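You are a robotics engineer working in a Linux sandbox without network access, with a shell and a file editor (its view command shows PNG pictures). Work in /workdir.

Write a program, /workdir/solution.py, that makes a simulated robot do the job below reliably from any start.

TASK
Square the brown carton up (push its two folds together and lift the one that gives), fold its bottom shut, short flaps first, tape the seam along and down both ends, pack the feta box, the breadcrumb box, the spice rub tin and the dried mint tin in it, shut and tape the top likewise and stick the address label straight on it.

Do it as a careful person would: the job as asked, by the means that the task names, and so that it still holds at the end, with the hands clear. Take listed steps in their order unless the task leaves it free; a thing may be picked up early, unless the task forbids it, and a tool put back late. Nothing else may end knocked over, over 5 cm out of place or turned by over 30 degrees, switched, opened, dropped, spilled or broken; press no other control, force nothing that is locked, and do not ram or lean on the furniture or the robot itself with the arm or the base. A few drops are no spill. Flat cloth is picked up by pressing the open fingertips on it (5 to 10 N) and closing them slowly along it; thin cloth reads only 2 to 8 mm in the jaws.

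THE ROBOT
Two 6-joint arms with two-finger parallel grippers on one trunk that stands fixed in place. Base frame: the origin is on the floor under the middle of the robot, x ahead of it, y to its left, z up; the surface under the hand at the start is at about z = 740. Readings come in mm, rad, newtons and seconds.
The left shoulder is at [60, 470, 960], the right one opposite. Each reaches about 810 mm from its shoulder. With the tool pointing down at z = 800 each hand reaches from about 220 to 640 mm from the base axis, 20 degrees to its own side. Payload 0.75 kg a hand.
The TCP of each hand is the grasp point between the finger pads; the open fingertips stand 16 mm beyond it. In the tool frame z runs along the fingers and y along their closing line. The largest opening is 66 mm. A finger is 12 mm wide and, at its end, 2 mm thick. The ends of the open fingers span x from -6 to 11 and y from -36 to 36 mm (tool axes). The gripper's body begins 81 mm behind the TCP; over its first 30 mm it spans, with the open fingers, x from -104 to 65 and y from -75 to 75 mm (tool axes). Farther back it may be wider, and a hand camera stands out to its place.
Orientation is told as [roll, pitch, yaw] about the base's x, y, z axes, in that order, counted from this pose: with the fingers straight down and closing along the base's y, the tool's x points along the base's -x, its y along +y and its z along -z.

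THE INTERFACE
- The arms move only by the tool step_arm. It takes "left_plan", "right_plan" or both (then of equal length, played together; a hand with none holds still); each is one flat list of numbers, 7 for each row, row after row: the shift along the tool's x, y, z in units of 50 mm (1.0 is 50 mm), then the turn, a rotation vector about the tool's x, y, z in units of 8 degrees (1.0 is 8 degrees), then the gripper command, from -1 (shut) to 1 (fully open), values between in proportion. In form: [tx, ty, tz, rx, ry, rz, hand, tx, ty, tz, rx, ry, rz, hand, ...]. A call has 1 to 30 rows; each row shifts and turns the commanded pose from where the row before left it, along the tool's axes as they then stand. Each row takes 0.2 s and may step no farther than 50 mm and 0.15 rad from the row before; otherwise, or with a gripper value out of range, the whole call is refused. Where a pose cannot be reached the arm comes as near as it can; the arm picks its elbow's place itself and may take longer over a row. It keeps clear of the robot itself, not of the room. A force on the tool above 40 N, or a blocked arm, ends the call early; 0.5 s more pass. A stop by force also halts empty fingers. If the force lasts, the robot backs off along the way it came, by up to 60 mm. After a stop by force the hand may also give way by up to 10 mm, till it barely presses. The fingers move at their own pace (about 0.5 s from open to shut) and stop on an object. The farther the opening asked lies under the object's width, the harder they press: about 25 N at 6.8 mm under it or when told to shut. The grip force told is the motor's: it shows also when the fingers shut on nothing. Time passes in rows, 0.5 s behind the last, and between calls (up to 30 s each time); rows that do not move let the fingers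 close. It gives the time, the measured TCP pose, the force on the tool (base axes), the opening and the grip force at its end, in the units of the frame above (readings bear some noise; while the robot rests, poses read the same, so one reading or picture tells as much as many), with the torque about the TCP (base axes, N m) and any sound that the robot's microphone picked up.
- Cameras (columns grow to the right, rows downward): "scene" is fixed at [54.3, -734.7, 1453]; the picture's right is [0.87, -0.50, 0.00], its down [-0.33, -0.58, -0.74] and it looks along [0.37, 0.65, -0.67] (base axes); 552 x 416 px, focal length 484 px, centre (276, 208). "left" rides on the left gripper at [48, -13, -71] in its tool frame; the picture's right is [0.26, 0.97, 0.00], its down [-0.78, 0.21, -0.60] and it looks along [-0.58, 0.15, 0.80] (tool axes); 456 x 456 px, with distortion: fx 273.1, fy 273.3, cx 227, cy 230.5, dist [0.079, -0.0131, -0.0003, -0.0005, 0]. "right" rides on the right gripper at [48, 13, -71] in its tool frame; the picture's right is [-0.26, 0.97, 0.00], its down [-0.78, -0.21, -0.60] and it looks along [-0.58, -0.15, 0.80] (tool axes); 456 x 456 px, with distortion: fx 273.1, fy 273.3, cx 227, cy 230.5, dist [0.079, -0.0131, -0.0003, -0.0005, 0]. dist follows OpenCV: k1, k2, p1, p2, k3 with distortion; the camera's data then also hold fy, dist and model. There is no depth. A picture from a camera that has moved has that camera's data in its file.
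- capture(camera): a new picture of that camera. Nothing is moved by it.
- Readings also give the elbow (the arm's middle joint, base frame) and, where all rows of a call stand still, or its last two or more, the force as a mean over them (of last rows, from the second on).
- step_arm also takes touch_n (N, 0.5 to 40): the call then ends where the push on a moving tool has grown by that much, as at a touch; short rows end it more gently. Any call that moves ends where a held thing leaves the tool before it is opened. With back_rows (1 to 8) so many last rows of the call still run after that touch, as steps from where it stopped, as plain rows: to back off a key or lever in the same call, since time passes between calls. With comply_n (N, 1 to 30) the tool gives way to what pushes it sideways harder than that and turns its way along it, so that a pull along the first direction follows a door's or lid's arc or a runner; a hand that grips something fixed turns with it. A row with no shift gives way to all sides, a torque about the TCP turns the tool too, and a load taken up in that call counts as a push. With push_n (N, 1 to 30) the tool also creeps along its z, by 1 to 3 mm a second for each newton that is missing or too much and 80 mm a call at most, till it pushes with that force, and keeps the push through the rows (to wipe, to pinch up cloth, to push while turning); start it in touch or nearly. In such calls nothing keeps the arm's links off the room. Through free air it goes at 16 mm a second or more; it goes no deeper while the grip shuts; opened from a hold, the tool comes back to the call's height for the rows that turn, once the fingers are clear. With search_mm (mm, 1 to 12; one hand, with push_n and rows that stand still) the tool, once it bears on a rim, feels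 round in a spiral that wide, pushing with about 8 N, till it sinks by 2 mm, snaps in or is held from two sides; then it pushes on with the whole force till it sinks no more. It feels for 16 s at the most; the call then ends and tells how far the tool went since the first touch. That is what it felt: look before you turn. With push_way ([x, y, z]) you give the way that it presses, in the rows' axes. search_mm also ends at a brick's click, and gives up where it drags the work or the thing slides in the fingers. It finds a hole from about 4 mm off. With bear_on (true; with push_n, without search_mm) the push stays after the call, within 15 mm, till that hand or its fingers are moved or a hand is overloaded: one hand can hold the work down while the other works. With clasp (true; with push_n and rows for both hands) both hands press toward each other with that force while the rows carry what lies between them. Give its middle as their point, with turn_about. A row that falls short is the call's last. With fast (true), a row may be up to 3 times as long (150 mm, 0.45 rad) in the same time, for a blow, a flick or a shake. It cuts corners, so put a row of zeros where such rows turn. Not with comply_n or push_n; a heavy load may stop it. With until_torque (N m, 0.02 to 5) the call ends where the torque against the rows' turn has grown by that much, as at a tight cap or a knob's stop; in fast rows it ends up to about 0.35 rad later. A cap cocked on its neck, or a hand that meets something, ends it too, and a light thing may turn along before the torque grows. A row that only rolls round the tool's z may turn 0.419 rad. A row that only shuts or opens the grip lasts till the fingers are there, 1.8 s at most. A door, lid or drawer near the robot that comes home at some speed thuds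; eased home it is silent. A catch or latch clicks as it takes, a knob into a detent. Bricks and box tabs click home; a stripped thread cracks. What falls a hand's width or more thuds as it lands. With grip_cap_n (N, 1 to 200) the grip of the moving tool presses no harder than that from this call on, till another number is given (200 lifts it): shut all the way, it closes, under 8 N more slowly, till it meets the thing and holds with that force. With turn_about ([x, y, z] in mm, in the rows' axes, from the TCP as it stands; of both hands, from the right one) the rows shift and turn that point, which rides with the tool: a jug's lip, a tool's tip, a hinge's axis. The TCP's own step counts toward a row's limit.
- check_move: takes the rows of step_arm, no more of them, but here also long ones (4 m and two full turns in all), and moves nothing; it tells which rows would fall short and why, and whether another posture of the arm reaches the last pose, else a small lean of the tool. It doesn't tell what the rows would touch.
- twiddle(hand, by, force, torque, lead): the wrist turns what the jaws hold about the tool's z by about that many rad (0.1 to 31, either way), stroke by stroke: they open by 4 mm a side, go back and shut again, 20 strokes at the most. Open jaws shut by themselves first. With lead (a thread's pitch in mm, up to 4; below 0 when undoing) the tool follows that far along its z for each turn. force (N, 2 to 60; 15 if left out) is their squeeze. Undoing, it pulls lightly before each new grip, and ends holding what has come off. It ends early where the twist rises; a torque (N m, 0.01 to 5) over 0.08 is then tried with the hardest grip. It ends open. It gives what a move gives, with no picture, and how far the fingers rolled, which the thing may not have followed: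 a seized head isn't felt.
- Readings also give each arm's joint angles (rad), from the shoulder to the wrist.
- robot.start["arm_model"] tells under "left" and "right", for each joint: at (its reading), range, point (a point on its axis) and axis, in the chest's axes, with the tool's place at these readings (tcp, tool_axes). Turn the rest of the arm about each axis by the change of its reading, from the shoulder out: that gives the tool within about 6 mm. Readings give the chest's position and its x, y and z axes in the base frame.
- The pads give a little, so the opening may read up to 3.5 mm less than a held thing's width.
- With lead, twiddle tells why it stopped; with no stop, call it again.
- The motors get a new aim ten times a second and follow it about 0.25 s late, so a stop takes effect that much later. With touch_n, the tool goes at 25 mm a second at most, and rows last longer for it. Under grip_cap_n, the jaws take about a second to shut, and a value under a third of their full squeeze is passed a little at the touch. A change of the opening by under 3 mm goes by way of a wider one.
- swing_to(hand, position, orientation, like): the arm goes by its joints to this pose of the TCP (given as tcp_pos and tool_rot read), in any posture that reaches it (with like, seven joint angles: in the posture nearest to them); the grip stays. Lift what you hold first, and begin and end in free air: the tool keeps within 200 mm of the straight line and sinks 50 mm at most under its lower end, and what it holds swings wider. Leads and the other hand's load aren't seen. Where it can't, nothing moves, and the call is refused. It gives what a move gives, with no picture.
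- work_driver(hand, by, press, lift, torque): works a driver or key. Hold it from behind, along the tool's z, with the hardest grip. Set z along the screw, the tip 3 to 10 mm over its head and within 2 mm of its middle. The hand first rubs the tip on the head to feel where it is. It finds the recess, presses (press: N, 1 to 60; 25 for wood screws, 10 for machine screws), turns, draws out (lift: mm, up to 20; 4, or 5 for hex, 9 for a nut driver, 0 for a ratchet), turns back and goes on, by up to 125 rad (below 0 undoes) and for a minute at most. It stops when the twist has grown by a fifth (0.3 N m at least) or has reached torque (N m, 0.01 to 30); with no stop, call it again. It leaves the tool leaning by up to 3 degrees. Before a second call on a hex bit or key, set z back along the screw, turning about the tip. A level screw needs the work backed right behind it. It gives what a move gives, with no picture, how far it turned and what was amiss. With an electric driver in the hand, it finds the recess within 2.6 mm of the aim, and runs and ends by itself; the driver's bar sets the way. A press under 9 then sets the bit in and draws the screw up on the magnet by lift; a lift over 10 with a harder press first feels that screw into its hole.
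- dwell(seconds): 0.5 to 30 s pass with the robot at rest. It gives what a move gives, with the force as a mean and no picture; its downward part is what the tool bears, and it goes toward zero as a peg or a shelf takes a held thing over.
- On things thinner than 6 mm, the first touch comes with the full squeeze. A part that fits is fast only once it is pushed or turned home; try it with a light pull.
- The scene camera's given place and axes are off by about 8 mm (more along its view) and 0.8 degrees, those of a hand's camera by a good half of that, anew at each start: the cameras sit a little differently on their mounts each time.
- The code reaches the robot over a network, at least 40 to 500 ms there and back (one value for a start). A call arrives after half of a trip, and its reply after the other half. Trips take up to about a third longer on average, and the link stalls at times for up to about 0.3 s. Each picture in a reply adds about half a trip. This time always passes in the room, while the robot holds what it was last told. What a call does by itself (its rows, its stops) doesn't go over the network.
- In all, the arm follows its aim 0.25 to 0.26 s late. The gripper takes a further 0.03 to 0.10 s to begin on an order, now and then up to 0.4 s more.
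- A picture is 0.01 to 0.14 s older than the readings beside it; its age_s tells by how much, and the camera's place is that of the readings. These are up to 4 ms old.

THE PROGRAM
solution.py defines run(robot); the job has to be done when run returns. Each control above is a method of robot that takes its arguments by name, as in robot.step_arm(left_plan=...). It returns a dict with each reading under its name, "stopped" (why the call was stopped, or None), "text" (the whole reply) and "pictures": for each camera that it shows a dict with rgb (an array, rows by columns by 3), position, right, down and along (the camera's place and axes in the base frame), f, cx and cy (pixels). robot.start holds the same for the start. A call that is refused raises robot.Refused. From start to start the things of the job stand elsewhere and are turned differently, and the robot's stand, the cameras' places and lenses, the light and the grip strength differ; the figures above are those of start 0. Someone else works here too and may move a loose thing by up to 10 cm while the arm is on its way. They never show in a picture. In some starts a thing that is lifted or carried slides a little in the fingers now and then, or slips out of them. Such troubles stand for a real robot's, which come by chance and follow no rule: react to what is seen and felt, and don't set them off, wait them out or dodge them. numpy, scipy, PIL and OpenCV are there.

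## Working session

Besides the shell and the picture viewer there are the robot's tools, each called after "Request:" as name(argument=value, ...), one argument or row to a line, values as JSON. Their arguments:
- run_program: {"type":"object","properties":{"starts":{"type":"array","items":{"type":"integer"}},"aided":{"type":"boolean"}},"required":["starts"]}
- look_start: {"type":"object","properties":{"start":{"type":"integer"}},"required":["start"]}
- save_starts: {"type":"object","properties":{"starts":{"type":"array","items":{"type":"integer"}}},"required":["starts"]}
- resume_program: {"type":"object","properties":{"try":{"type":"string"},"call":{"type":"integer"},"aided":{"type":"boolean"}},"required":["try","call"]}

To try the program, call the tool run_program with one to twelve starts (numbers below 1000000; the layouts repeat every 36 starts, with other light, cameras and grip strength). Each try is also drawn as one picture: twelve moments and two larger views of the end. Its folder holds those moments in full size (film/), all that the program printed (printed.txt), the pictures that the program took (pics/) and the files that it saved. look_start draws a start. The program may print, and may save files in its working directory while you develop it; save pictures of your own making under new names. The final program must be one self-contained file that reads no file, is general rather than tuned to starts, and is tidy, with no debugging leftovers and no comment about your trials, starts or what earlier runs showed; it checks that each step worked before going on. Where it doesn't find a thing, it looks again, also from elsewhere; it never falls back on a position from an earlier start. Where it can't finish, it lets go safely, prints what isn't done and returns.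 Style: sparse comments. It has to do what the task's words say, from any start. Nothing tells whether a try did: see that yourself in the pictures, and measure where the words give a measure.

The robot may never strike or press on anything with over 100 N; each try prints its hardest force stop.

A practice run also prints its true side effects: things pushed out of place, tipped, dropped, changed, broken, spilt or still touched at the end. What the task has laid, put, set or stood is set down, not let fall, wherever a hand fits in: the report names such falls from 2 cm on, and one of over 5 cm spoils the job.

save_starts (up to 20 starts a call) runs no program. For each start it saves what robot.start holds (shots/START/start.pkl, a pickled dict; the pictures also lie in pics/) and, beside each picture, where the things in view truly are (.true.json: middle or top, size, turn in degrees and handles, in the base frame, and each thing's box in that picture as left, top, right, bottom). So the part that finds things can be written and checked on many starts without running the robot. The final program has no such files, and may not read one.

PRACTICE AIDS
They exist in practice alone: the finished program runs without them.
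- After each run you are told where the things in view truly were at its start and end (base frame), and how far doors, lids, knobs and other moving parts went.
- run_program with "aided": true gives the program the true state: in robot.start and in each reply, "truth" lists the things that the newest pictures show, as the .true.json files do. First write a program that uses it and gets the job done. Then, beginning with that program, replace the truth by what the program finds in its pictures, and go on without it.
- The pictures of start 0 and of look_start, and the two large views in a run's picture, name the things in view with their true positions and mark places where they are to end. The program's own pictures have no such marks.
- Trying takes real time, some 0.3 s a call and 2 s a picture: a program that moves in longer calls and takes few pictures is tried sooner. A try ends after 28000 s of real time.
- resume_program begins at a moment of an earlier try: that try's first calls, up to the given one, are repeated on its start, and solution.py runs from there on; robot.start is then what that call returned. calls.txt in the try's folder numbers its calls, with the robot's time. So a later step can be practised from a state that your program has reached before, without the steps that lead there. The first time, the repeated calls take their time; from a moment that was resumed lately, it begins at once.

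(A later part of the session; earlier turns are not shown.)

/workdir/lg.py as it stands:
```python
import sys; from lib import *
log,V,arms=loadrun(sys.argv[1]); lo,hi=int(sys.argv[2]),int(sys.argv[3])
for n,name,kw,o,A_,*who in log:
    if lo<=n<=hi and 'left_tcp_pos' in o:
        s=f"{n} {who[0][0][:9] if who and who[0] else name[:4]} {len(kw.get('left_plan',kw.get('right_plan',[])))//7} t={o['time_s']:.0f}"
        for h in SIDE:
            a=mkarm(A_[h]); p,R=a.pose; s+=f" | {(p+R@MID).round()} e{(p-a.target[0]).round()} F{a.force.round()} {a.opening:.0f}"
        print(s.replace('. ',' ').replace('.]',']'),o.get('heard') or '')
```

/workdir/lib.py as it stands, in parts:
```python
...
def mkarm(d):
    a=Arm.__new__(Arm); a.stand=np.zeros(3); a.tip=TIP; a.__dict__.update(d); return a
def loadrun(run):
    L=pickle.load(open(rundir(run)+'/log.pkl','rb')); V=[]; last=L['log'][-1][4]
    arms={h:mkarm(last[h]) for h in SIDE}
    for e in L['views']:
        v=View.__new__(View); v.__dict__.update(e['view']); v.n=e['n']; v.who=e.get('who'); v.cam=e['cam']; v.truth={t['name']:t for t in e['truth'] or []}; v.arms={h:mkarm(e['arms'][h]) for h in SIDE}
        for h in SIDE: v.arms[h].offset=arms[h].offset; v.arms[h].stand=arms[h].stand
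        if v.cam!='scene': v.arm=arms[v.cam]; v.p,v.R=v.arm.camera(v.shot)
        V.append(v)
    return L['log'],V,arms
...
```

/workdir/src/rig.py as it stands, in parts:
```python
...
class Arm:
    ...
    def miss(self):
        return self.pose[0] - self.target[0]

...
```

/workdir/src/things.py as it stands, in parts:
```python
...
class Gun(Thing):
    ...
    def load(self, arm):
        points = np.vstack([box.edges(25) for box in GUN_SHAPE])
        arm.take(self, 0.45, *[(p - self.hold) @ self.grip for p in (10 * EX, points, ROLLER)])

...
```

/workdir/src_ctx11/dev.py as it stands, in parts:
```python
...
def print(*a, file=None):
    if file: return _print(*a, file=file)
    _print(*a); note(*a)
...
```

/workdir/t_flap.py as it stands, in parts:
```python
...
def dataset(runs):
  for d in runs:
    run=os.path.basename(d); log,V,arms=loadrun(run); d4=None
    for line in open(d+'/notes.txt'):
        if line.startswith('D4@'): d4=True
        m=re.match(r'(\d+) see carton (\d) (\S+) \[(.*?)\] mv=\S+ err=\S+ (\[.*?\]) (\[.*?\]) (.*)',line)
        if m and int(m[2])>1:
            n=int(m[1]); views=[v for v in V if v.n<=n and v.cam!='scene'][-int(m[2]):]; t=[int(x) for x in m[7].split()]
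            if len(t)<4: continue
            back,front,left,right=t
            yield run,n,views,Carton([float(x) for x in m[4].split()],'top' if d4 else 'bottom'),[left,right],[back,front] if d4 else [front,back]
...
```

View /workdir/v/a.png

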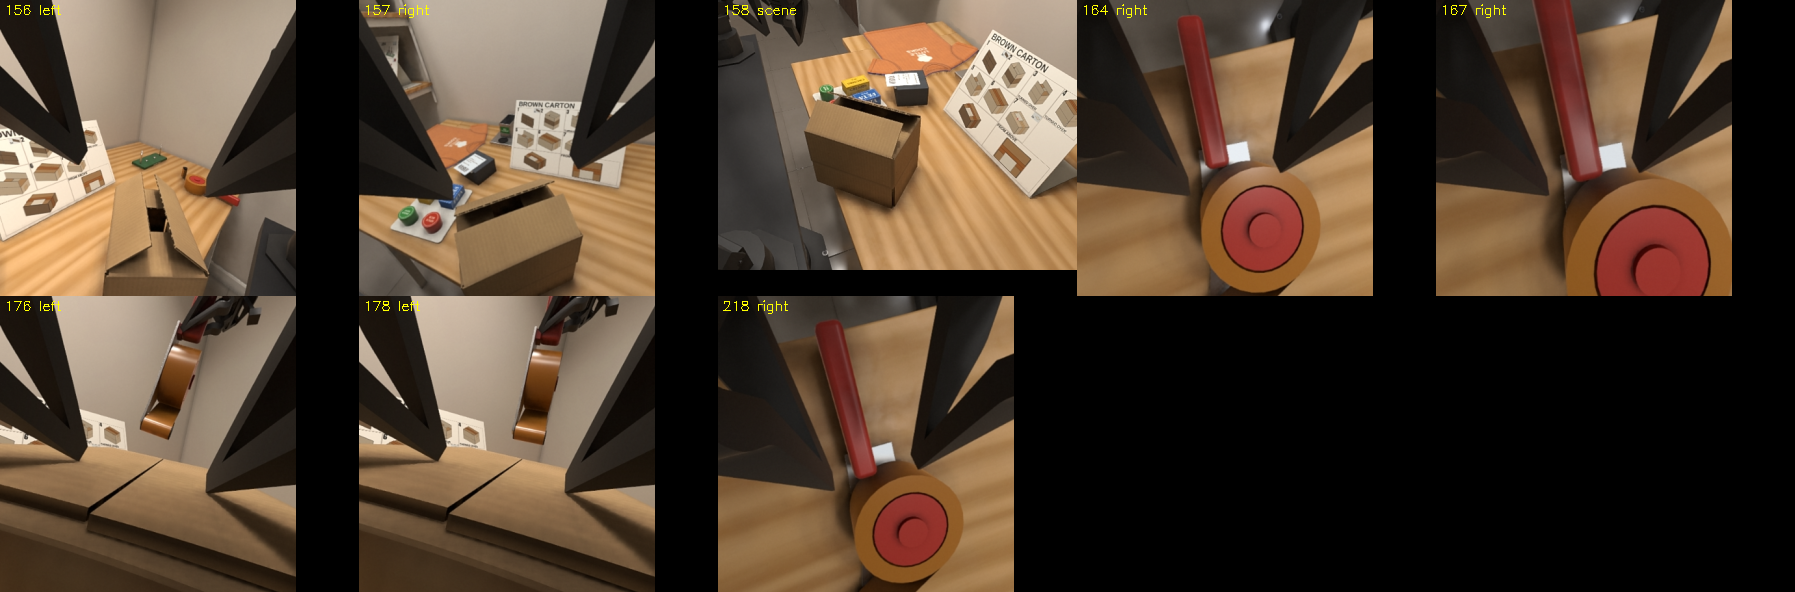

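```bash
cd /workdir; cat tp.py tp2.py; python3 tp.py 066_start30 176 204; python3 tp.py 066_start52 180 204
```

```text
import sys; from lib import *
log,V,arms=loadrun(sys.argv[1]); lo,hi=int(sys.argv[2]),int(sys.argv[3])
import pickle
k=4 if lo<260 else 8
st=pickle.load(open(f'runs/{sys.argv[1]}/ck_{k}.pkl','rb')); b=st['job']['box'][2]; ax=b['axes']; c=b['centre']+EZ*(b['height']+8)
for n,name,kw,o,A_,*who in log:
    if lo<=n<=hi and 'left_tcp_pos' in o and name!='capture':
        a=mkarm(A_['right']); p,R=a.pose; pt,Rt=a.target; l=mkarm(A_['left'])
        r=(p+R@a.tip-c)@ax; rt=(pt+Rt@a.tip-c)@ax
        print(n,who[0][0][:10],'aim',rt.round(),'is',r.round(),'push',(a.push@ax).round(),'F',(a.force@ax).round(),f'op{a.opening:.1f}','rot',(np.degrees(rotvec(R@Rt.T))@ax).round(1),'q',np.degrees(a.q).round(),o.get('heard') or '')
import sys; from lib import *
import pickle
for run in sys.argv[1:]:
  log,V,arms=loadrun(run); rows={'S':[],'U':[],'P':[],'F':[]}
  for n,name,kw,o,A_,*who in log:
    if 'left_tcp_pos' in o and name=='step_arm' and who[0] and who[0][0] in ('start_tape','draw_tape'):
        k=4 if n<260 else 8
        st=pickle.load(open(f'runs/{run}/ck_{k}.pkl','rb')); b=st['job']['box'][2]; ax=b['axes']; c=b['centre']+EZ*(b['height']+8)
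        a=mkarm(A_['right']); p,R=a.pose; pt,Rt=a.target
        r=(p+R@a.tip-c)@ax; pu=a.push@ax; h=str(o.get('heard') or '').replace(', ','').replace('rip','r').replace('snap','S')
        s=f'{n}:{r[0]:.0f},{r[1]:.0f},{r[2]:.0f} o{a.opening:.1f} {h}'
        if pu[0]<-7 and abs(pu[2])<.1: rows['S'].append(s)
        elif pu[0]<-7 and pu[2]>3: rows['U'].append(s)
        elif pu[0]>11: rows['F'].append(s)
        elif pu[0]>3: rows['P'].append(s)
  print(run)
  for k,v in rows.items(): print(' ',k,' | '.join(v))
177 aim_gun aim [155.   0.  45.] is [154.  -2.  43.] push [0. 0. 0.] F [-5. -7. -9.] op21.8 rot [-0.4  0.4 -0.1] q [ 10.  -1.  82.  22.  62. -40.] 
179 start_tape aim [152.  -0. -50.] is [149.  -2. -54.] push [0. 0. 0.] F [-0.  0.  0.] op22.0 rot [-0.4  0.6 -0. ] q [ 10.  -1. 101.  27.  45. -49.] 
180 start_tape aim [152.  -0. -50.] is [153.   0. -50.] push [0. 0. 0.] F [ 1.  1. -8.] op22.0 rot [-0.  -0.2 -0.1] q [ 10.  -1. 101.  27.  45. -49.] 
181 start_tape aim [121.   0. -49.] is [116.  -5. -52.] push [-8.  0.  0.] F [10.  7. -3.] op23.5 rot [-0.9 -0.5  2.2] q [ 13.  -3. 103.  28.  46. -48.] 
182 start_tape aim [121.   0.  -9.] is [114.  -1.  -5.] push [-8.  0.  4.] F [  4.   1. -10.] op23.5 rot [-0.  -0.6  2.5] q [ 13.  -4.  95.  26.  54. -44.] 
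183 start_tape aim [150.  -0. -50.] is [150.  -4. -52.] push [0. 0. 0.] F [ 1.  1. -0.] op22.0 rot [-0.5  0.4 -0.2] q [ 10.  -1. 101.  27.  45. -49.] 
184 start_tape aim [150.  -0. -50.] is [151.   1. -50.] push [0. 0. 0.] F [-4. -7. -7.] op22.0 rot [ 0.1 -0.2 -0.2] q [ 11.  -1. 101.  27.  44. -49.] 
185 start_tape aim [117.   0. -48.] is [107.  -7. -53.] push [-11.   0.   0.] F [ 6.  4. -7.] op24.2 rot [-1.1 -0.   3. ] q [ 13.  -2. 103.  30.  48. -49.] 
186 start_tape aim [117.   0.  -8.] is [106.   0.  -5.] push [-11.   0.   4.] F [ 5.  1. -8.] op24.2 rot [ 0.  -0.3  2.8] q [ 13.  -3.  95.  27.  54. -44.] rip
187 draw_tape aim [98. -0. 12.] is [104. -13.  -1.] push [ -4.   0. -11.] F [ 9.  5. -0.] op24.2 rot [-2.6 -1.4  1.7] q [ 20.  -7.  98.  14.  52. -35.] 
188 draw_tape aim [30.  0. 12.] is [ 52. -14.  -5.] push [ -4.   0. -11.] F [11.  8. -0.] op32.5 rot [-3.7 -3.8  2.9] q [ 35. -11. 103.  -3.  48. -17.] 
189 pin_aside aim [30.  0. 12.] is [ 20. -10.  -6.] push [ -4.   0. -11.] F [ 2.  6. -2.] op20.5 rot [-2.8  1.   0.6] q [ 37. -12. 103.  -2.  48. -12.] 
190 pin_aside aim [30.  0. 12.] is [ 19. -11.  -6.] push [ -4.   0. -11.] F [ 1.  4. -2.] op20.5 rot [-2.7  1.1  0.5] q [ 37. -12. 103.  -2.  48. -11.] 
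191 pin_aside aim [30.  0. 12.] is [ 19. -11.  -6.] push [ -4.   0. -11.] F [ 2.  4. -3.] op20.5 rot [-2.7  1.1  0.5] q [ 37. -12. 103.  -2.  48. -11.] 
192 pin_aside aim [30.  0. 12.] is [ 20. -11.  -6.] push [ -4.   0. -11.] F [ 2.  4. -3.] op20.5 rot [-2.9  1.   0.5] q [ 37. -12. 103.  -2.  49. -11.] 
193 draw_tape aim [-105.    0.   11.] is [-104.   -6.    1.] push [-3.  0. -9.] F [ 5. -5. -4.] op19.5 rot [-1.8 -0.7  0.9] q [ 68.  -8.  99. -32.  58.  26.] snap
194 draw_tape aim [-118.    0.   11.] is [-118.   -6.    1.] push [-3.  0. -9.] F [ 5. -4. -6.] op19.5 rot [-1.8 -0.8  0.7] q [ 71.  -6.  98. -35.  60.  29.] 
195 draw_tape aim [-123.    0.   11.] is [-123.   -7.    1.] push [-3.  0. -9.] F [ 6. -7. -5.] op19.5 rot [-2.  -0.9  0.8] q [ 72.  -6.  97. -35.  61.  29.] 
196 draw_tape aim [-128.    0.   11.] is [-127.   -6.    1.] push [-3.  0. -9.] F [ 7. -5. -4.] op19.5 rot [-2.  -1.   0.8] q [ 73.  -5.  97. -35.  61.  30.] 
197 draw_tape aim [-133.    0.   11.] is [-132.   -6.    1.] push [-3.  0. -9.] F [ 6. -4. -5.] op19.5 rot [-2.  -1.1  0.9] q [ 74.  -5.  96. -36.  62.  30.] 
198 draw_tape aim [-138.    0.   11.] is [-135.   -5.    1.] push [-3.  0. -9.] F [ 7. -5. -5.] op19.5 rot [-1.7 -1.3  0.8] q [ 74.  -4.  96. -36.  62.  32.] 
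199 draw_tape aim [-143.    0.   11.] is [-139.   -5.    2.] push [-3.  0. -9.] F [ 9. -4. -5.] op19.5 rot [-1.6 -1.4  0.9] q [ 75.  -4.  95. -37.  62.  32.] 
200 draw_tape aim [-148.    0.   11.] is [-145.   -5.    2.] push [-3.  0. -9.] F [ 8. -4. -5.] op19.5 rot [-1.8 -1.6  0.9] q [ 76.  -3.  95. -37.  63.  32.] 
201 draw_tape aim [-128.    0.  -24.] is [-104.   11.    5.] push [12. -0. -3.] F [-5. 15.  7.] op20.0 rot [ 0.1 -3.6 -0.5] q [ 95.  31.  84. -75.  92.  38.] 
202 draw_tape aim [-128.    0.  -42.] is [-105.    2.  -20.] push [12. -0. -3.] F [-4.  5.  4.] op20.0 rot [-0.2 -2.2 -1.8] q [ 95.  31.  86. -73.  91.  42.] 
203 draw_tape aim [-170.    0.   60.] is [-170.    2.   59.] push [0. 0. 0.] F [ 4. -2. -8.] op19.5 rot [ 0.9  0.6 -0.4] q [ 96.  22.  68. -63.  93.  30.] 
204 withdraw aim [-170.    0.   60.] is [-171.    2.   61.] push [0. 0. 0.] F [ 3. -1. -9.] op19.5 rot [ 1.   0.7 -0.4] q [ 96.  22.  68. -63.  93.  30.] 
180 aim_gun aim [155.   0.  45.] is [155.   0.  46.] push [0. 0. 0.] F [ 1.  1. -9.] op22.0 rot [ 0.2 -0.1  0.1] q [  6.  -8.  94.  29.  51. -46.] 
182 aim_gun aim [155.   0.  45.] is [154.  -1.  41.] push [0. 0. 0.] F [-5. -7. -9.] op22.0 rot [-0.3  0.2  0.1] q [  9.  -3.  85.  18.  62. -36.] 
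183 aim_gun aim [155.   0.  45.] is [154.  -2.  45.] push [0. 0. 0.] F [ 0.  2. -8.] op22.0 rot [-0.4  0.  -0.1] q [  9.  -3.  84.  18.  62. -36.] 
185 start_tape aim [152.  -0. -50.] is [150.  -1. -52.] push [0. 0. 0.] F [ 0.  1. -0.] op22.0 rot [-0.2  0.   0.2] q [ 10.  -3. 103.  23.  45. -43.] 
186 start_tape aim [152.  -0. -50.] is [151.  -2. -52.] push [0. 0. 0.] F [-3. -5. -7.] op22.0 rot [-0.4  0.2  0.3] q [  9.  -3. 102.  23.  45. -44.] 
187 start_tape aim [121.   0. -49.] is [116.  -6. -53.] push [-8.  0.  0.] F [ 8.  8. -3.] op23.2 rot [-0.9 -0.3  2.1] q [ 12.  -4. 104.  24.  46. -42.] rip
188 start_tape aim [121.   0.  -9.] is [116.  -1.  -6.] push [-8.  0.  4.] F [  5.   1. -10.] op23.2 rot [ 0.  -0.5  2.1] q [ 12.  -5.  97.  22.  53. -38.] rip
189 draw_tape aim [98. -0. 12.] is [87. -4. 11.] push [ -4.   0. -11.] F [ 4.  6. 10.] op22.0 rot [-0.1  1.   0.7] q [ 20. -10.  98.  12.  52. -27.] rip
190 draw_tape aim [30.  0. 12.] is [26. -7. 11.] push [ -4.   0. -11.] F [ 1.  6. 10.] op22.0 rot [-0.4  0.   0.7] q [ 37. -13. 102.  -7.  51.  -5.] rip, rip
191 pin_aside aim [30.  0. 12.] is [25. -7. 10.] push [ -4.   0. -11.] F [ 2.  5. 10.] op22.0 rot [-0.5  0.   0.6] q [ 37. -13. 102.  -7.  51.  -5.] 
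192 pin_aside aim [30.  0. 12.] is [25. -7. 11.] push [ -4.   0. -11.] F [ 2.  5. 10.] op22.0 rot [-0.4 -0.   0.6] q [ 37. -13. 102.  -7.  51.  -5.] 
193 pin_aside aim [30.  0. 12.] is [25. -8. 11.] push [ -4.   0. -11.] F [3. 3. 9.] op22.0 rot [-0.5 -0.   0.6] q [ 37. -13. 102.  -7.  51.  -5.] 
194 draw_tape aim [-105.    0.   11.] is [-103.   -1.   10.] push [-3.  0. -9.] F [ 5. -3.  3.] op22.0 rot [-0.1 -0.9  0.9] q [ 67.  -6.  95. -34.  62.  29.] rip, rip, rip, rip
195 draw_tape aim [-118.    0.   11.] is [-127.   -9.   -2.] push [-3.  0. -9.] F [ 3. -4. -7.] op22.0 rot [-1.9  0.5  0.1] q [ 70.  -3.  94. -34.  64.  33.] 
196 draw_tape aim [-130.    0.  -10.] is [-126.   -3.  -15.] push [ 8. -0. -4.] F [-9.  4. -5.] op22.1 rot [ 0.3  1.1 -1.2] q [ 94.  37.  74. -71.  97.  37.] 
197 draw_tape aim [-128.    0.  -24.] is [-120.   -4.  -32.] push [12. -0. -3.] F [-15.   6.  -6.] op23.0 rot [ 0.3  0.6 -1.7] q [ 94.  37.  76. -70.  95.  40.] rip
198 draw_tape aim [-128.    0.  -42.] is [-119.   -4.  -47.] push [12. -0. -3.] F [-15.   5.  -7.] op23.0 rot [ 0.4  0.3 -1.8] q [ 93.  37.  78. -70.  94.  43.] 
199 draw_tape aim [-170.    0.   60.] is [-170.   -1.   57.] push [0. 0. 0.] F [11. -6. -8.] op23.0 rot [0.3 0.  0.1] q [ 93.  28.  59. -62.  97.  27.] snap
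200 withdraw aim [-170.    0.   60.] is [-170.   -1.   57.] push [0. 0. 0.] F [ 9. -5. -8.] op23.0 rot [0.4 0.1 0.1] q [ 93.  28.  59. -62.  97.  27.] 
201 tape_seam aim [-170.    0.   60.] is [-171.   -2.   58.] push [0. 0. 0.] F [ 9. -6. -8.] op23.0 rot [ 0.4  0.1 -0. ] q [ 94.  28.  59. -62.  97.  27.] 
202 reach_gun aim [-314.   30.  106.] is [-314.   26.  102.] push [0. 0. 0.] F [-3. 12.  2.] op22.1 rot [-0.2 -0.3  0.3] q [50. 23. 48. 25. 83. 22.] 
203 reach_gun aim [179. 223. 355.] is [178. 221. 354.] push [0. 0. 0.] F [ 9.  8. -3.] op22.0 rot [ 0.1 -0.3  0.2] q [-6. 19. 78. 91. 57. 39.] 
204 reach_gun aim [ 550. -224. -103.] is [ 552. -223. -102.] push [0. 0. 0.] F [-2.  1. -0.] op22.0 rot [-0.1 -0.3  0.3] q [-56.  25. 129. 103.  38.  35.] 
```

```bash
cd /workdir; cat > tp3.py <<'E'
import sys; from lib import *
for d in sum((sorted(glob.glob(f'runs/{r}_*')) for r in sys.argv[1:]),[]):
  L=pickle.load(open(d+'/log.pkl','rb'))['log']; out=[]; prev=None
  marks=[int(l[3:].split('/')[0]) for l in open(d+'/notes.txt') if l.startswith('D7@')]+[9999]
  for i,(n,name,kw,o,A_,*who) in enumerate(L):
    w=who[0][0] if who[0] else ''
    if w=='draw_tape' and L[i-1][5]==['start_tape']:
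        k=8 if n>marks[0] else 4
        st=pickle.load(open(f'{d}/ck_{k}.pkl','rb')); b=st['job']['box'][2]; ax=b['axes']
        def f(j):
            a=mkarm(L[j][4]['right']); p,R=a.pose; pt,Rt=a.target; m=(p+R@a.tip-pt-Rt@a.tip)@ax; t=a.miss@ax
            return f'{m[0]:4.0f}{m[1]:4.0f}{m[2]:4.0f} ({t[0]:3.0f}{t[2]:4.0f}) o{a.opening:.1f} '+str(L[j][3].get('heard') or '').replace(', ','').replace('rip','r').replace('snap','S').ljust(4)
        j=next(j for j in range(i+2,len(L)) if L[j][5]!=['pin_aside'])
        print(d[5:].replace('_start','/').ljust(6),'B' if k==4 else 'T',n,f"{-mkarm(L[i-1][4]['right']).push@ax[:,0]:2.0f}N",f(i-1),'|',f(i),'|',f(i+1),'|',f(j))
E
python3 tp3.py 063 065 066
```

```text
063/11 B 186  8N   -3  -3   1 ( -6   1) o22.6 r    |   -9  -2   2 ( -7   2) o22.0 rr   |   -1  -3   2 ( -3   2) o22.0 rr   |    5  -1   2 (  0   2) o22.0 rrrr
063/29 B 196  8N   -5  -1   1 ( -7   1) o23.3 r    |   -9  -2   2 ( -7   2) o21.8 r    |   -4  -5   2 ( -4   2) o21.8 rr   |    5  -2   3 (  2   2) o21.8 rrr 
063/29 T 488  8N   -4  -2  -1 ( -7  -1) o23.3 Srr  |  -11  -4  -1 ( -8  -1) o21.8 rr   |   -4  -5  -1 ( -3  -1) o21.8 rr   |   -2  -2  -0 ( -3  -1) o21.8 rrr 
063/29 T 548  8N   -4  -2   0 ( -7   1) o23.4 Sr   |  -10  -5  -2 ( -6  -2) o21.8 rr   |   -6  -8  -2 ( -5  -2) o21.8 rr   |   -4  -4  -2 ( -5  -2) o21.8 rrr 
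063/29 T 608  8N   -5   1   2 ( -7   2) o23.2 Sr   |  -10  -1   1 ( -8   1) o21.8 rr   |   -3  -3   1 ( -3   1) o21.8 rr   |   -2  -0   2 ( -3   2) o21.8 rrr 
063/29 T 670  8N   -6  -1  -2 ( -7  -1) o23.3 Sr   |  -12  -3  -0 ( -8  -1) o21.8 rr   |   -4  -5  -1 ( -3  -0) o21.8 rr   |    1  -1  -0 ( -2  -0) o21.8 rrrr
063/29 T 733  8N   -5  -2  -1 ( -6  -1) o23.2 Sr   |   -9  -3   1 ( -6   1) o21.8 r    |   -2  -5   1 ( -2   1) o21.8 rr   |    1  -1   2 ( -1   2) o21.8 rrr 
063/29 T 793  8N   -5  -2  -2 ( -6  -3) o23.3 Sr   |  -11  -6  -4 ( -5  -4) o21.8 rr   |   -5  -7  -3 ( -3  -3) o21.8 rr   |    2  -2  -2 (  1  -2) o21.8 rrrr
063/3  B 180  8N   -4  -0   3 ( -7   4) o22.8 r    |  -11  -3   1 ( -7   0) o21.8 rr   |   -6  -7  -0 ( -4  -0) o21.8 rr   |    3  -2   1 ( -0   0) o21.8 rrr 
063/3  T 510  8N   -3   0   4 ( -6   4) o22.6 r    |   -9  -3  -1 ( -7  -2) o21.8 rr   |   -3  -5  -2 ( -3  -2) o21.8 rr   |    1   1  -2 ( -3  -2) o21.8 rrrr
063/3  T 566  8N   -4  -0   2 ( -6   2) o22.6 r    |   -9  -5  -3 ( -5  -4) o21.8 rr   |   -5  -6  -3 ( -3  -3) o21.8 rr   |    1  -1  -3 ( -1  -4) o21.8 rrr 
063/3  T 623  8N   -3  -0   1 ( -6   2) o22.6 Sr   |   -7  -2  -0 ( -5  -0) o21.8 rr   |   -2  -4  -1 ( -2  -1) o21.8 rr   |    2   0  -1 ( -1  -1) o21.8 rrr 
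063/3  T 681  8N   -2   1   2 ( -5   2) o22.6 r    |   -8  -4  -2 ( -5  -2) o21.8 rr   |   -2  -5  -2 ( -1  -2) o21.8 rr   |    1  -2  -3 ( -1  -3) o21.8 rrrr
063/3  T 737  8N   -3  -0   1 ( -5   1) o22.6 SrSr |   -8  -5  -2 ( -5  -2) o21.8 rr   |   -2  -6  -1 ( -2  -1) o21.8 rr   |    3   0  -2 (  0  -2) o21.8 rrr 
063/3  T 795  8N   -2   0   1 ( -5   1) o22.6 SrSr |   -8  -4  -1 ( -4  -2) o21.8 rr   |   -0  -7  -2 ( -0  -2) o21.8 rr   |    5   1  -2 (  1  -2) o21.8 rrr 
063/7  B 171  8N   -3  -2   1 ( -5   1) o22.4 r    |  -10  -4  -3 ( -5  -4) o21.8 rr   |   -4  -5  -3 ( -3  -3) o21.8 rr   |    2   1  -2 ( -0  -2) o21.8 rrrr
063/7  T 491  8N   -4   1   2 ( -5   2) o22.4 rr   |   -8  -5  -4 ( -4  -4) o21.8 r    |   -2  -5  -3 ( -1  -3) o21.8 rr   |    3  -0  -3 (  0  -4) o21.8 rrr 
063/7  T 551  8N   -5   2   6 ( -6   6) o22.4 r    |  -10  -5  -6 ( -6  -6) o21.8 rr   |   -3  -7  -4 ( -2  -4) o21.8 rr   |    1  -1  -4 ( -2  -4) o21.8 rrr 
063/7  T 604  8N   -6   2   5 ( -7   5) o22.4 r    |  -10  -6  -7 ( -7  -7) o21.8 r    |   -5  -8  -6 ( -4  -6) o21.8 rr   |   -3  -3  -5 ( -3  -6) o21.8 rrr 
063/7  T 663  8N   -5   2   1 ( -7   2) o22.4 r    |  -10  -3  -5 ( -7  -5) o21.8 rr   |   -6  -5  -4 ( -5  -5) o21.8 rr   |   -2   1  -4 ( -4  -4) o21.8 rrr 
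063/7  T 720  8N   -4   1   4 ( -6   4) o22.4 r    |  -10  -4  -5 ( -7  -5) o21.8 rr   |   -5  -5  -4 ( -5  -4) o21.8 rr   |   -2   2  -3 ( -4  -3) o21.8 rrrr
063/7  T 777  8N   -3   1   4 ( -6   4) o22.4 r    |  -11  -4  -4 ( -8  -5) o21.8 rr   |   -6  -5  -4 ( -5  -4) o21.8 rr   |   -3   1  -3 ( -5  -3) o21.8 rrr 
065/11 B 198  8N    0  -0   1 ( -5   1) o22.6 r    |  -10  -3  -1 ( -7  -1) o21.7 rr   |   -3  -4   0 ( -3   0) o21.7 rr   |    5  -0   0 (  1  -0) o22.0 rrrr
065/18 B 180  8N   -1   0   2 ( -7   3) o22.8 r    |  -12  -4  -0 ( -8  -0) o21.9 rr   |   -4  -6  -0 ( -4  -0) o21.9 rr   |    4  -1   1 ( -2  -0) o21.9 rrr 
065/18 T 461  8N   -0  -1   1 ( -5   1) o22.5 r    |   -9  -3  -1 ( -6  -1) o21.9 rr   |   -2  -6  -1 ( -3  -1) o21.9 rr   |    1   1  -0 ( -2  -1) o21.9 rrrr
065/2  B 174  8N   -2  -2   1 ( -7   2) o22.6 r    |  -10  -3   3 ( -7   3) o21.8 r    |   -2  -5   2 ( -3   2) o21.8 rr   |    5  -1   2 ( -1   2) o21.8 rrrr
065/2  T 446  8N   -2  -2   1 ( -7   1) o22.4 r    |   -9  -4  -2 ( -7  -2) o21.8 rr   |   -2  -6  -2 ( -4  -2) o21.8 rr   |    1   0  -2 ( -4  -2) o21.8 rrrr
065/25 B 172  8N   -4   1   2 ( -8   3) o23.3 r    |  -10  -3   1 ( -7   1) o21.8 r    |   -3  -5   0 ( -3  -0) o21.8 rr   |    4   1   1 (  0   0) o21.8 rrrr
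065/26 B 207  8N   -4  -1   5 ( -7   6) o22.8 r    |  -12  -5  -1 ( -8  -1) o21.7 rr   |   -7  -9  -0 ( -5  -0) o21.7 rr   |    2   1   1 ( -1   0) o22.0 rrrr
065/26 T 517  8N   -5   1   5 ( -7   5) o22.8 r    |   -8  -3   3 ( -5   3) o21.7 rr   |   -4  -5   3 ( -4   3) o21.7 rr   |    3   1   3 ( -1   2) o22.0 rrr 
066/10 B 188  8N   -3  -2   2 ( -6   3) o22.9 r    |  -10  -5  -2 ( -6  -2) o21.9 r    |   -3  -6  -1 ( -2  -1) o21.9 rr   |    4  -1  -0 (  1  -1) o21.9 rrrr
066/10 T 464  8N   -4   0   2 ( -7   3) o22.9 r    |   -9  -6  -3 ( -5  -3) o21.9 rr   |   -1  -9  -3 ( -1  -3) o21.9 rr   |    0  -0  -2 ( -1  -2) o21.9 rrr 
066/14 B 203  8N   -3  -1  -0 ( -6   0) o23.1 r    |   -9  -2   1 ( -6   1) o21.8 rr   |   -3  -5   2 ( -3   2) o21.8 rr   |    3   2   1 (  1   1) o21.8 rrrr
066/14 T 490  8N   -4   1   1 ( -5   1) o22.8 r    |   -8  -3  -2 ( -4  -2) o21.8 rr   |   -1  -4  -2 (  0  -2) o21.8 rr   |    1   1  -2 ( -1  -2) o21.8 rrr 
066/15 B 218  8N   -2  -0   3 ( -5   3) o22.8 r    |  -10  -2   1 ( -8   1) o21.6 rr   |   -2  -3   2 ( -3   2) o21.6 rr   |    3   1   2 ( -0   2) o21.9 rrrr
066/15 T 521  8N   -5  -2  -0 ( -8  -0) o22.8 Sr   |    7  -9  -7 ( -1  -7) o23.7 r    |    6 -10  -7 ( -3  -7) o28.8 r    |    0  -3  -8 ( -4  -9) o27.3 S   
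066/15 T 587  8N   -4  -2   0 ( -8   1) o22.8 r    |   -9  -3  -1 ( -7  -1) o21.9 rr   |   -2  -4  -2 ( -3  -2) o21.9 rr   |    1   2  -0 ( -3  -1) o21.9 rrr 
066/30 B 187 11N  -11   0   4 (-12   4) o24.2 r    |    7 -13 -13 (  1 -13) o24.2      |   22 -14 -16 (  9 -18) o32.5      |    1  -6 -10 ( -2 -11) o19.5 S   
066/52 B 189  8N   -5  -1   3 ( -7   3) o23.2 r    |  -10  -4  -1 ( -7  -2) o22.0 r    |   -4  -7  -1 ( -4  -1) o22.0 rr   |    2  -1  -1 ( -1  -1) o22.0 rrrr
066/52 T 455  8N   -6   1   3 ( -7   3) o23.0 r    |  -10  -4  -3 ( -6  -3) o22.0 r    |   -4  -5  -2 ( -3  -2) o22.0 rr   |    0   1  -2 ( -1  -2) o22.0 rrrr
066/54 B 173  8N   -1  -1   2 ( -7   2) o22.6 r    |  -10  -3  -2 ( -6  -3) o21.8 rr   |   -4  -5  -2 ( -3  -3) o21.8 rr   |    3  -2  -2 (  0  -2) o21.8 rrrr
066/54 T 489  8N   -4   2   8 ( -7   9) o22.4 r    |  -10  -8  -5 ( -5  -5) o21.8 rr   |   -3 -11  -4 ( -2  -5) o21.8 rr   |   -1  -3  -3 ( -2  -3) o21.8 rrrr
```

```bash
cd /workdir; cat mkck.py; cat src/exp63.py | head -30; sed -n '184,189p' runs/066_start30/calls.txt | cut -c1-150; python3 lg.py 066_start15 517 528;  python3 lg.py 066_start14 66 84
```

```text
import sys; from lib import *
run,n,base=sys.argv[1],int(sys.argv[2]),sys.argv[3]
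log,V,arms=loadrun(run); st=pickle.load(open(base,'rb')); e=[e for e in log if e[0]==n][0]
st.update(n=n,**e[4]); 
for k in sys.argv[4:]: st['world'].pop(k,None)
pickle.dump(st,open(rundir(run)+f'/ck_{n}.pkl','wb'))
def view_end(rig, box, side):
    arm = rig.left if side < 0 else rig.right
    facing = box.turn + 90 + 90 * side
    point_camera(rig, arm, box.at(side * 119, 0, -20), 270, [(k, facing + h, 0) for k in (40, 48, 32, 56) for h in (0, -20, 20, -40, 40)])
    return rig.look(arm)
def exp_tape(job):
    rig, box, gun = job.rig, job.box, job.gun; right = rig.right
    view_end(rig, box, -1); view_end(rig, box, 1); rig.travel(right, PARKED)
    hold_seam(rig, box); take_gun(rig, gun); aim_gun(rig, box, gun)
    rig.go(right, gun.on(box, 155, 30, 5), gun.on(box, 152, -42, 5), speed=14); rig.settle(right, tolerance=2.5)
    rig.go(right, gun.on(box, 130.5, -42, 5, 8), speed=5, rest=2)
    rig.go(right, gun.on(box, 130.5, -10, 5, 8, 4), speed=6)
    rig.go(right, *gun.run(box, (127, 4, 5, 8, 1), (122, 15, 5, 8), (112, 14, 6, 6, -3), (102, 12, 8, 4, -11)), speed=4)
    rig.go(right, gun.on(box, 35, 12, 12, 4, -11), speed=9)
    pin_aside(rig, box)
    rig.go(right, *gun.run(box, (-50, 12, 15, 4, -11), (-100, 12, 18, 3, -9)), speed=9)
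    level = right.miss[2]
    for x in range(-113, -145, -5):
        rig.go(right, gun.on(box, x, 12, 19, 3, -9), speed=5)
        if right.miss[2] < level - 6:
            break
    rig.go(right, *gun.run(box, (-131, 3, 30, -1, -7), (-130.5, -2, 50, -5, -5), (-130.5, -4, 72, -7, -4), (-130.5, -18, 70, -10, -4)), speed=7, turn=4)
    for z in range(-26, -57, -3):
        rig.heard.clear(); rig.go(right, gun.on(box, -130.5, z, np.interp(-z, [18, 50], [70, 65]), -12, -3), speed=7)
        p, R = right.pose; note(z, ((p + R @ right.tip - box.at(0, 0, LID)) @ box.axes).round(1), rig.heard)
        if 'snap' in rig.heard: break
    rig.go(right, *gun.run(box, (-131, z + 2, 60, -6), (-165, z, 52), (-170, 60, 52)), speed=10, turn=4, rest=2)
    withdraw(rig, rig.left, EZ * 60 - box.e * 30); rig.travel(rig.left, PARKED, 1.0)
    bring_gun(rig, gun, gun.home); box.long = [90.0] * 2
    inspect(rig, box); view_end(rig, box, -1); view_end(rig, box, 1)
184 411.3 s step_arm
185 413.1 s step_arm
186 415.1 s step_arm
187 419.1 s step_arm
188 421.5 s step_arm
189 423.7 s step_arm
517 start_tap 1 t=1076 | [ 354 -184  851] e[-3  2 -2] F[-0  0 26] 65 | [ 507 -350  972] e[-1  1 -3] F[-6 -0 -4] 22 
518 start_tap 1 t=1076 | [ 354 -184  851] e[-3  2 -2] F[ 0  1 25] 65 | [ 508 -350  975] e[ 0  1 -0] F[ 2  2 -9] 22 
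519 start_tap 7 t=1079 | [ 354 -184  851] e[-3  2 -2] F[-0  1 26] 65 | [ 490 -330  970] e[-5  4 -5] F[12 -3 -5] 23 rip, snap, rip
520 start_tap 6 t=1080 | [ 354 -184  851] e[-3  2 -2] F[-0  1 26] 65 | [ 489 -327 1010] e[-5  6 -0] F[  3  -2 -11] 23 snap, rip
521 draw_tape 17 t=1085 | [ 354 -184  850] e[-2  2 -2] F[-0  1 27] 65 | [ 467 -307 1026] e[-4 -2 -7] F[ 9 -4  5] 24 rip
522 draw_tape 9 t=1087 | [ 354 -184  850] e[-2  2 -2] F[-1 -0 27] 65 | [ 416 -243 1025] e[-6 -1 -7] F[ 4 -1  8] 29 rip
523 pin_aside 7 t=1090 | [ 355 -187  883] e[-2 -1  0] F[ 1 -1 -4] 66 | [ 416 -243 1026] e[-7 -1 -6] F[ 5 -0  8] 28 
524 pin_aside 14 t=1093 | [ 399 -148  879] e[ 1 -0  1] F[-10  11   2] 0 | [ 416 -243 1027] e[-7 -1 -6] F[ 4 -0  8] 28 
525 pin_aside 4 t=1094 | [ 397 -145  850] e[-0  2 -3] F[ 4 -4 21] 0 | [ 416 -243 1027] e[-7 -1 -6] F[3 1 8] 28 
526 draw_tape 18 t=1099 | [ 397 -146  849] e[-0  2 -4] F[ 0 -1 24] 0 | [ 325 -119 1023] e[-4  2 -9] F[-1 -7  1] 27 snap
527 draw_tape 4 t=1100 | [ 397 -145  849] e[-1  2 -5] F[ 1 -1 25] 0 | [ 315 -107 1022] e[-4  2 -9] F[-1 -8 -1] 27 
528 draw_tape 1 t=1101 | [ 397 -145  849] e[-1  2 -5] F[ 0 -0 23] 0 | [ 312 -103 1022] e[-4  2 -9] F[-1 -8 -1] 27 
68 locate 15 t=152 | [407 -38 799] e[ 1  1 -1] F[ 2 -1  2] 0 | [ 256 -312 1068] e[ 0 -0 -1] F[ 1  0 -4] 66 
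71 inspect 12 t=156 | [ 274  -59 1023] e[-1 -1 -1] F[ 2 -2 -3] 66 | [ 257 -312 1070] e[ 1 -0  1] F[ 1  1 -1] 66 
74 open_slee 9 t=162 | [403 -37 802] e[-2  1  2] F[-10  11   1] 0 | [ 256 -312 1071] e[ 1 -0  2] F[ 3  2 -2] 66 
75 open_slee 14 t=166 | [405 -38 803] e[-0  0  3] F[-8  9  1] 0 | [ 335 -453  808] e[-0  0  1] F[2 0 4] 56 
77 open_slee 4 t=168 | [405 -39 754] e[ 0 -0  2] F[-8  9  3] 0 | [ 336 -455  753] e[ 1 -1 -0] F[-1 -1  4] 56 
78 open_slee 1 t=169 | [405 -39 752] e[ 0 -0 -0] F[-11  11   3] 0 | [ 336 -454  754] e[ 1 -0  0] F[1 0 2] 56 
79 open_slee 5 t=171 | [406 -39 739] e[1 0 1] F[-6 10 10] 0 | [ 338 -455  744] e[ 2 -1  7] F[-14  -6  37] 58 
80 open_slee 4 t=172 | [405 -40 739] e[0 0 0] F[-6  8  1] 0 | [ 338 -454  744] e[0 0 0] F[ 1 -0  6] 60 
82 withdraw 8 t=174 | [415 -27 855] e[ 4 -3 16] F[ 3 -5 -4] 0 | [ 338 -454  744] e[-0 -0 -0] F[ 0 -1  4] 58 
83 withdraw 8 t=177 | [415 -27 856] e[ 4 -3 17] F[ 4 -6 -4] 0 | [ 336 -469  848] e[ 0 -0  2] F[ 0  1 -7] 56 
84 inspect 15 t=180 | [415 -27 859] e[ 4 -3 19] F[ 4 -5 -4] 0 | [ 254 -311 1070] e[-2 -0  1] F[ 1  1 -5] 66 
```

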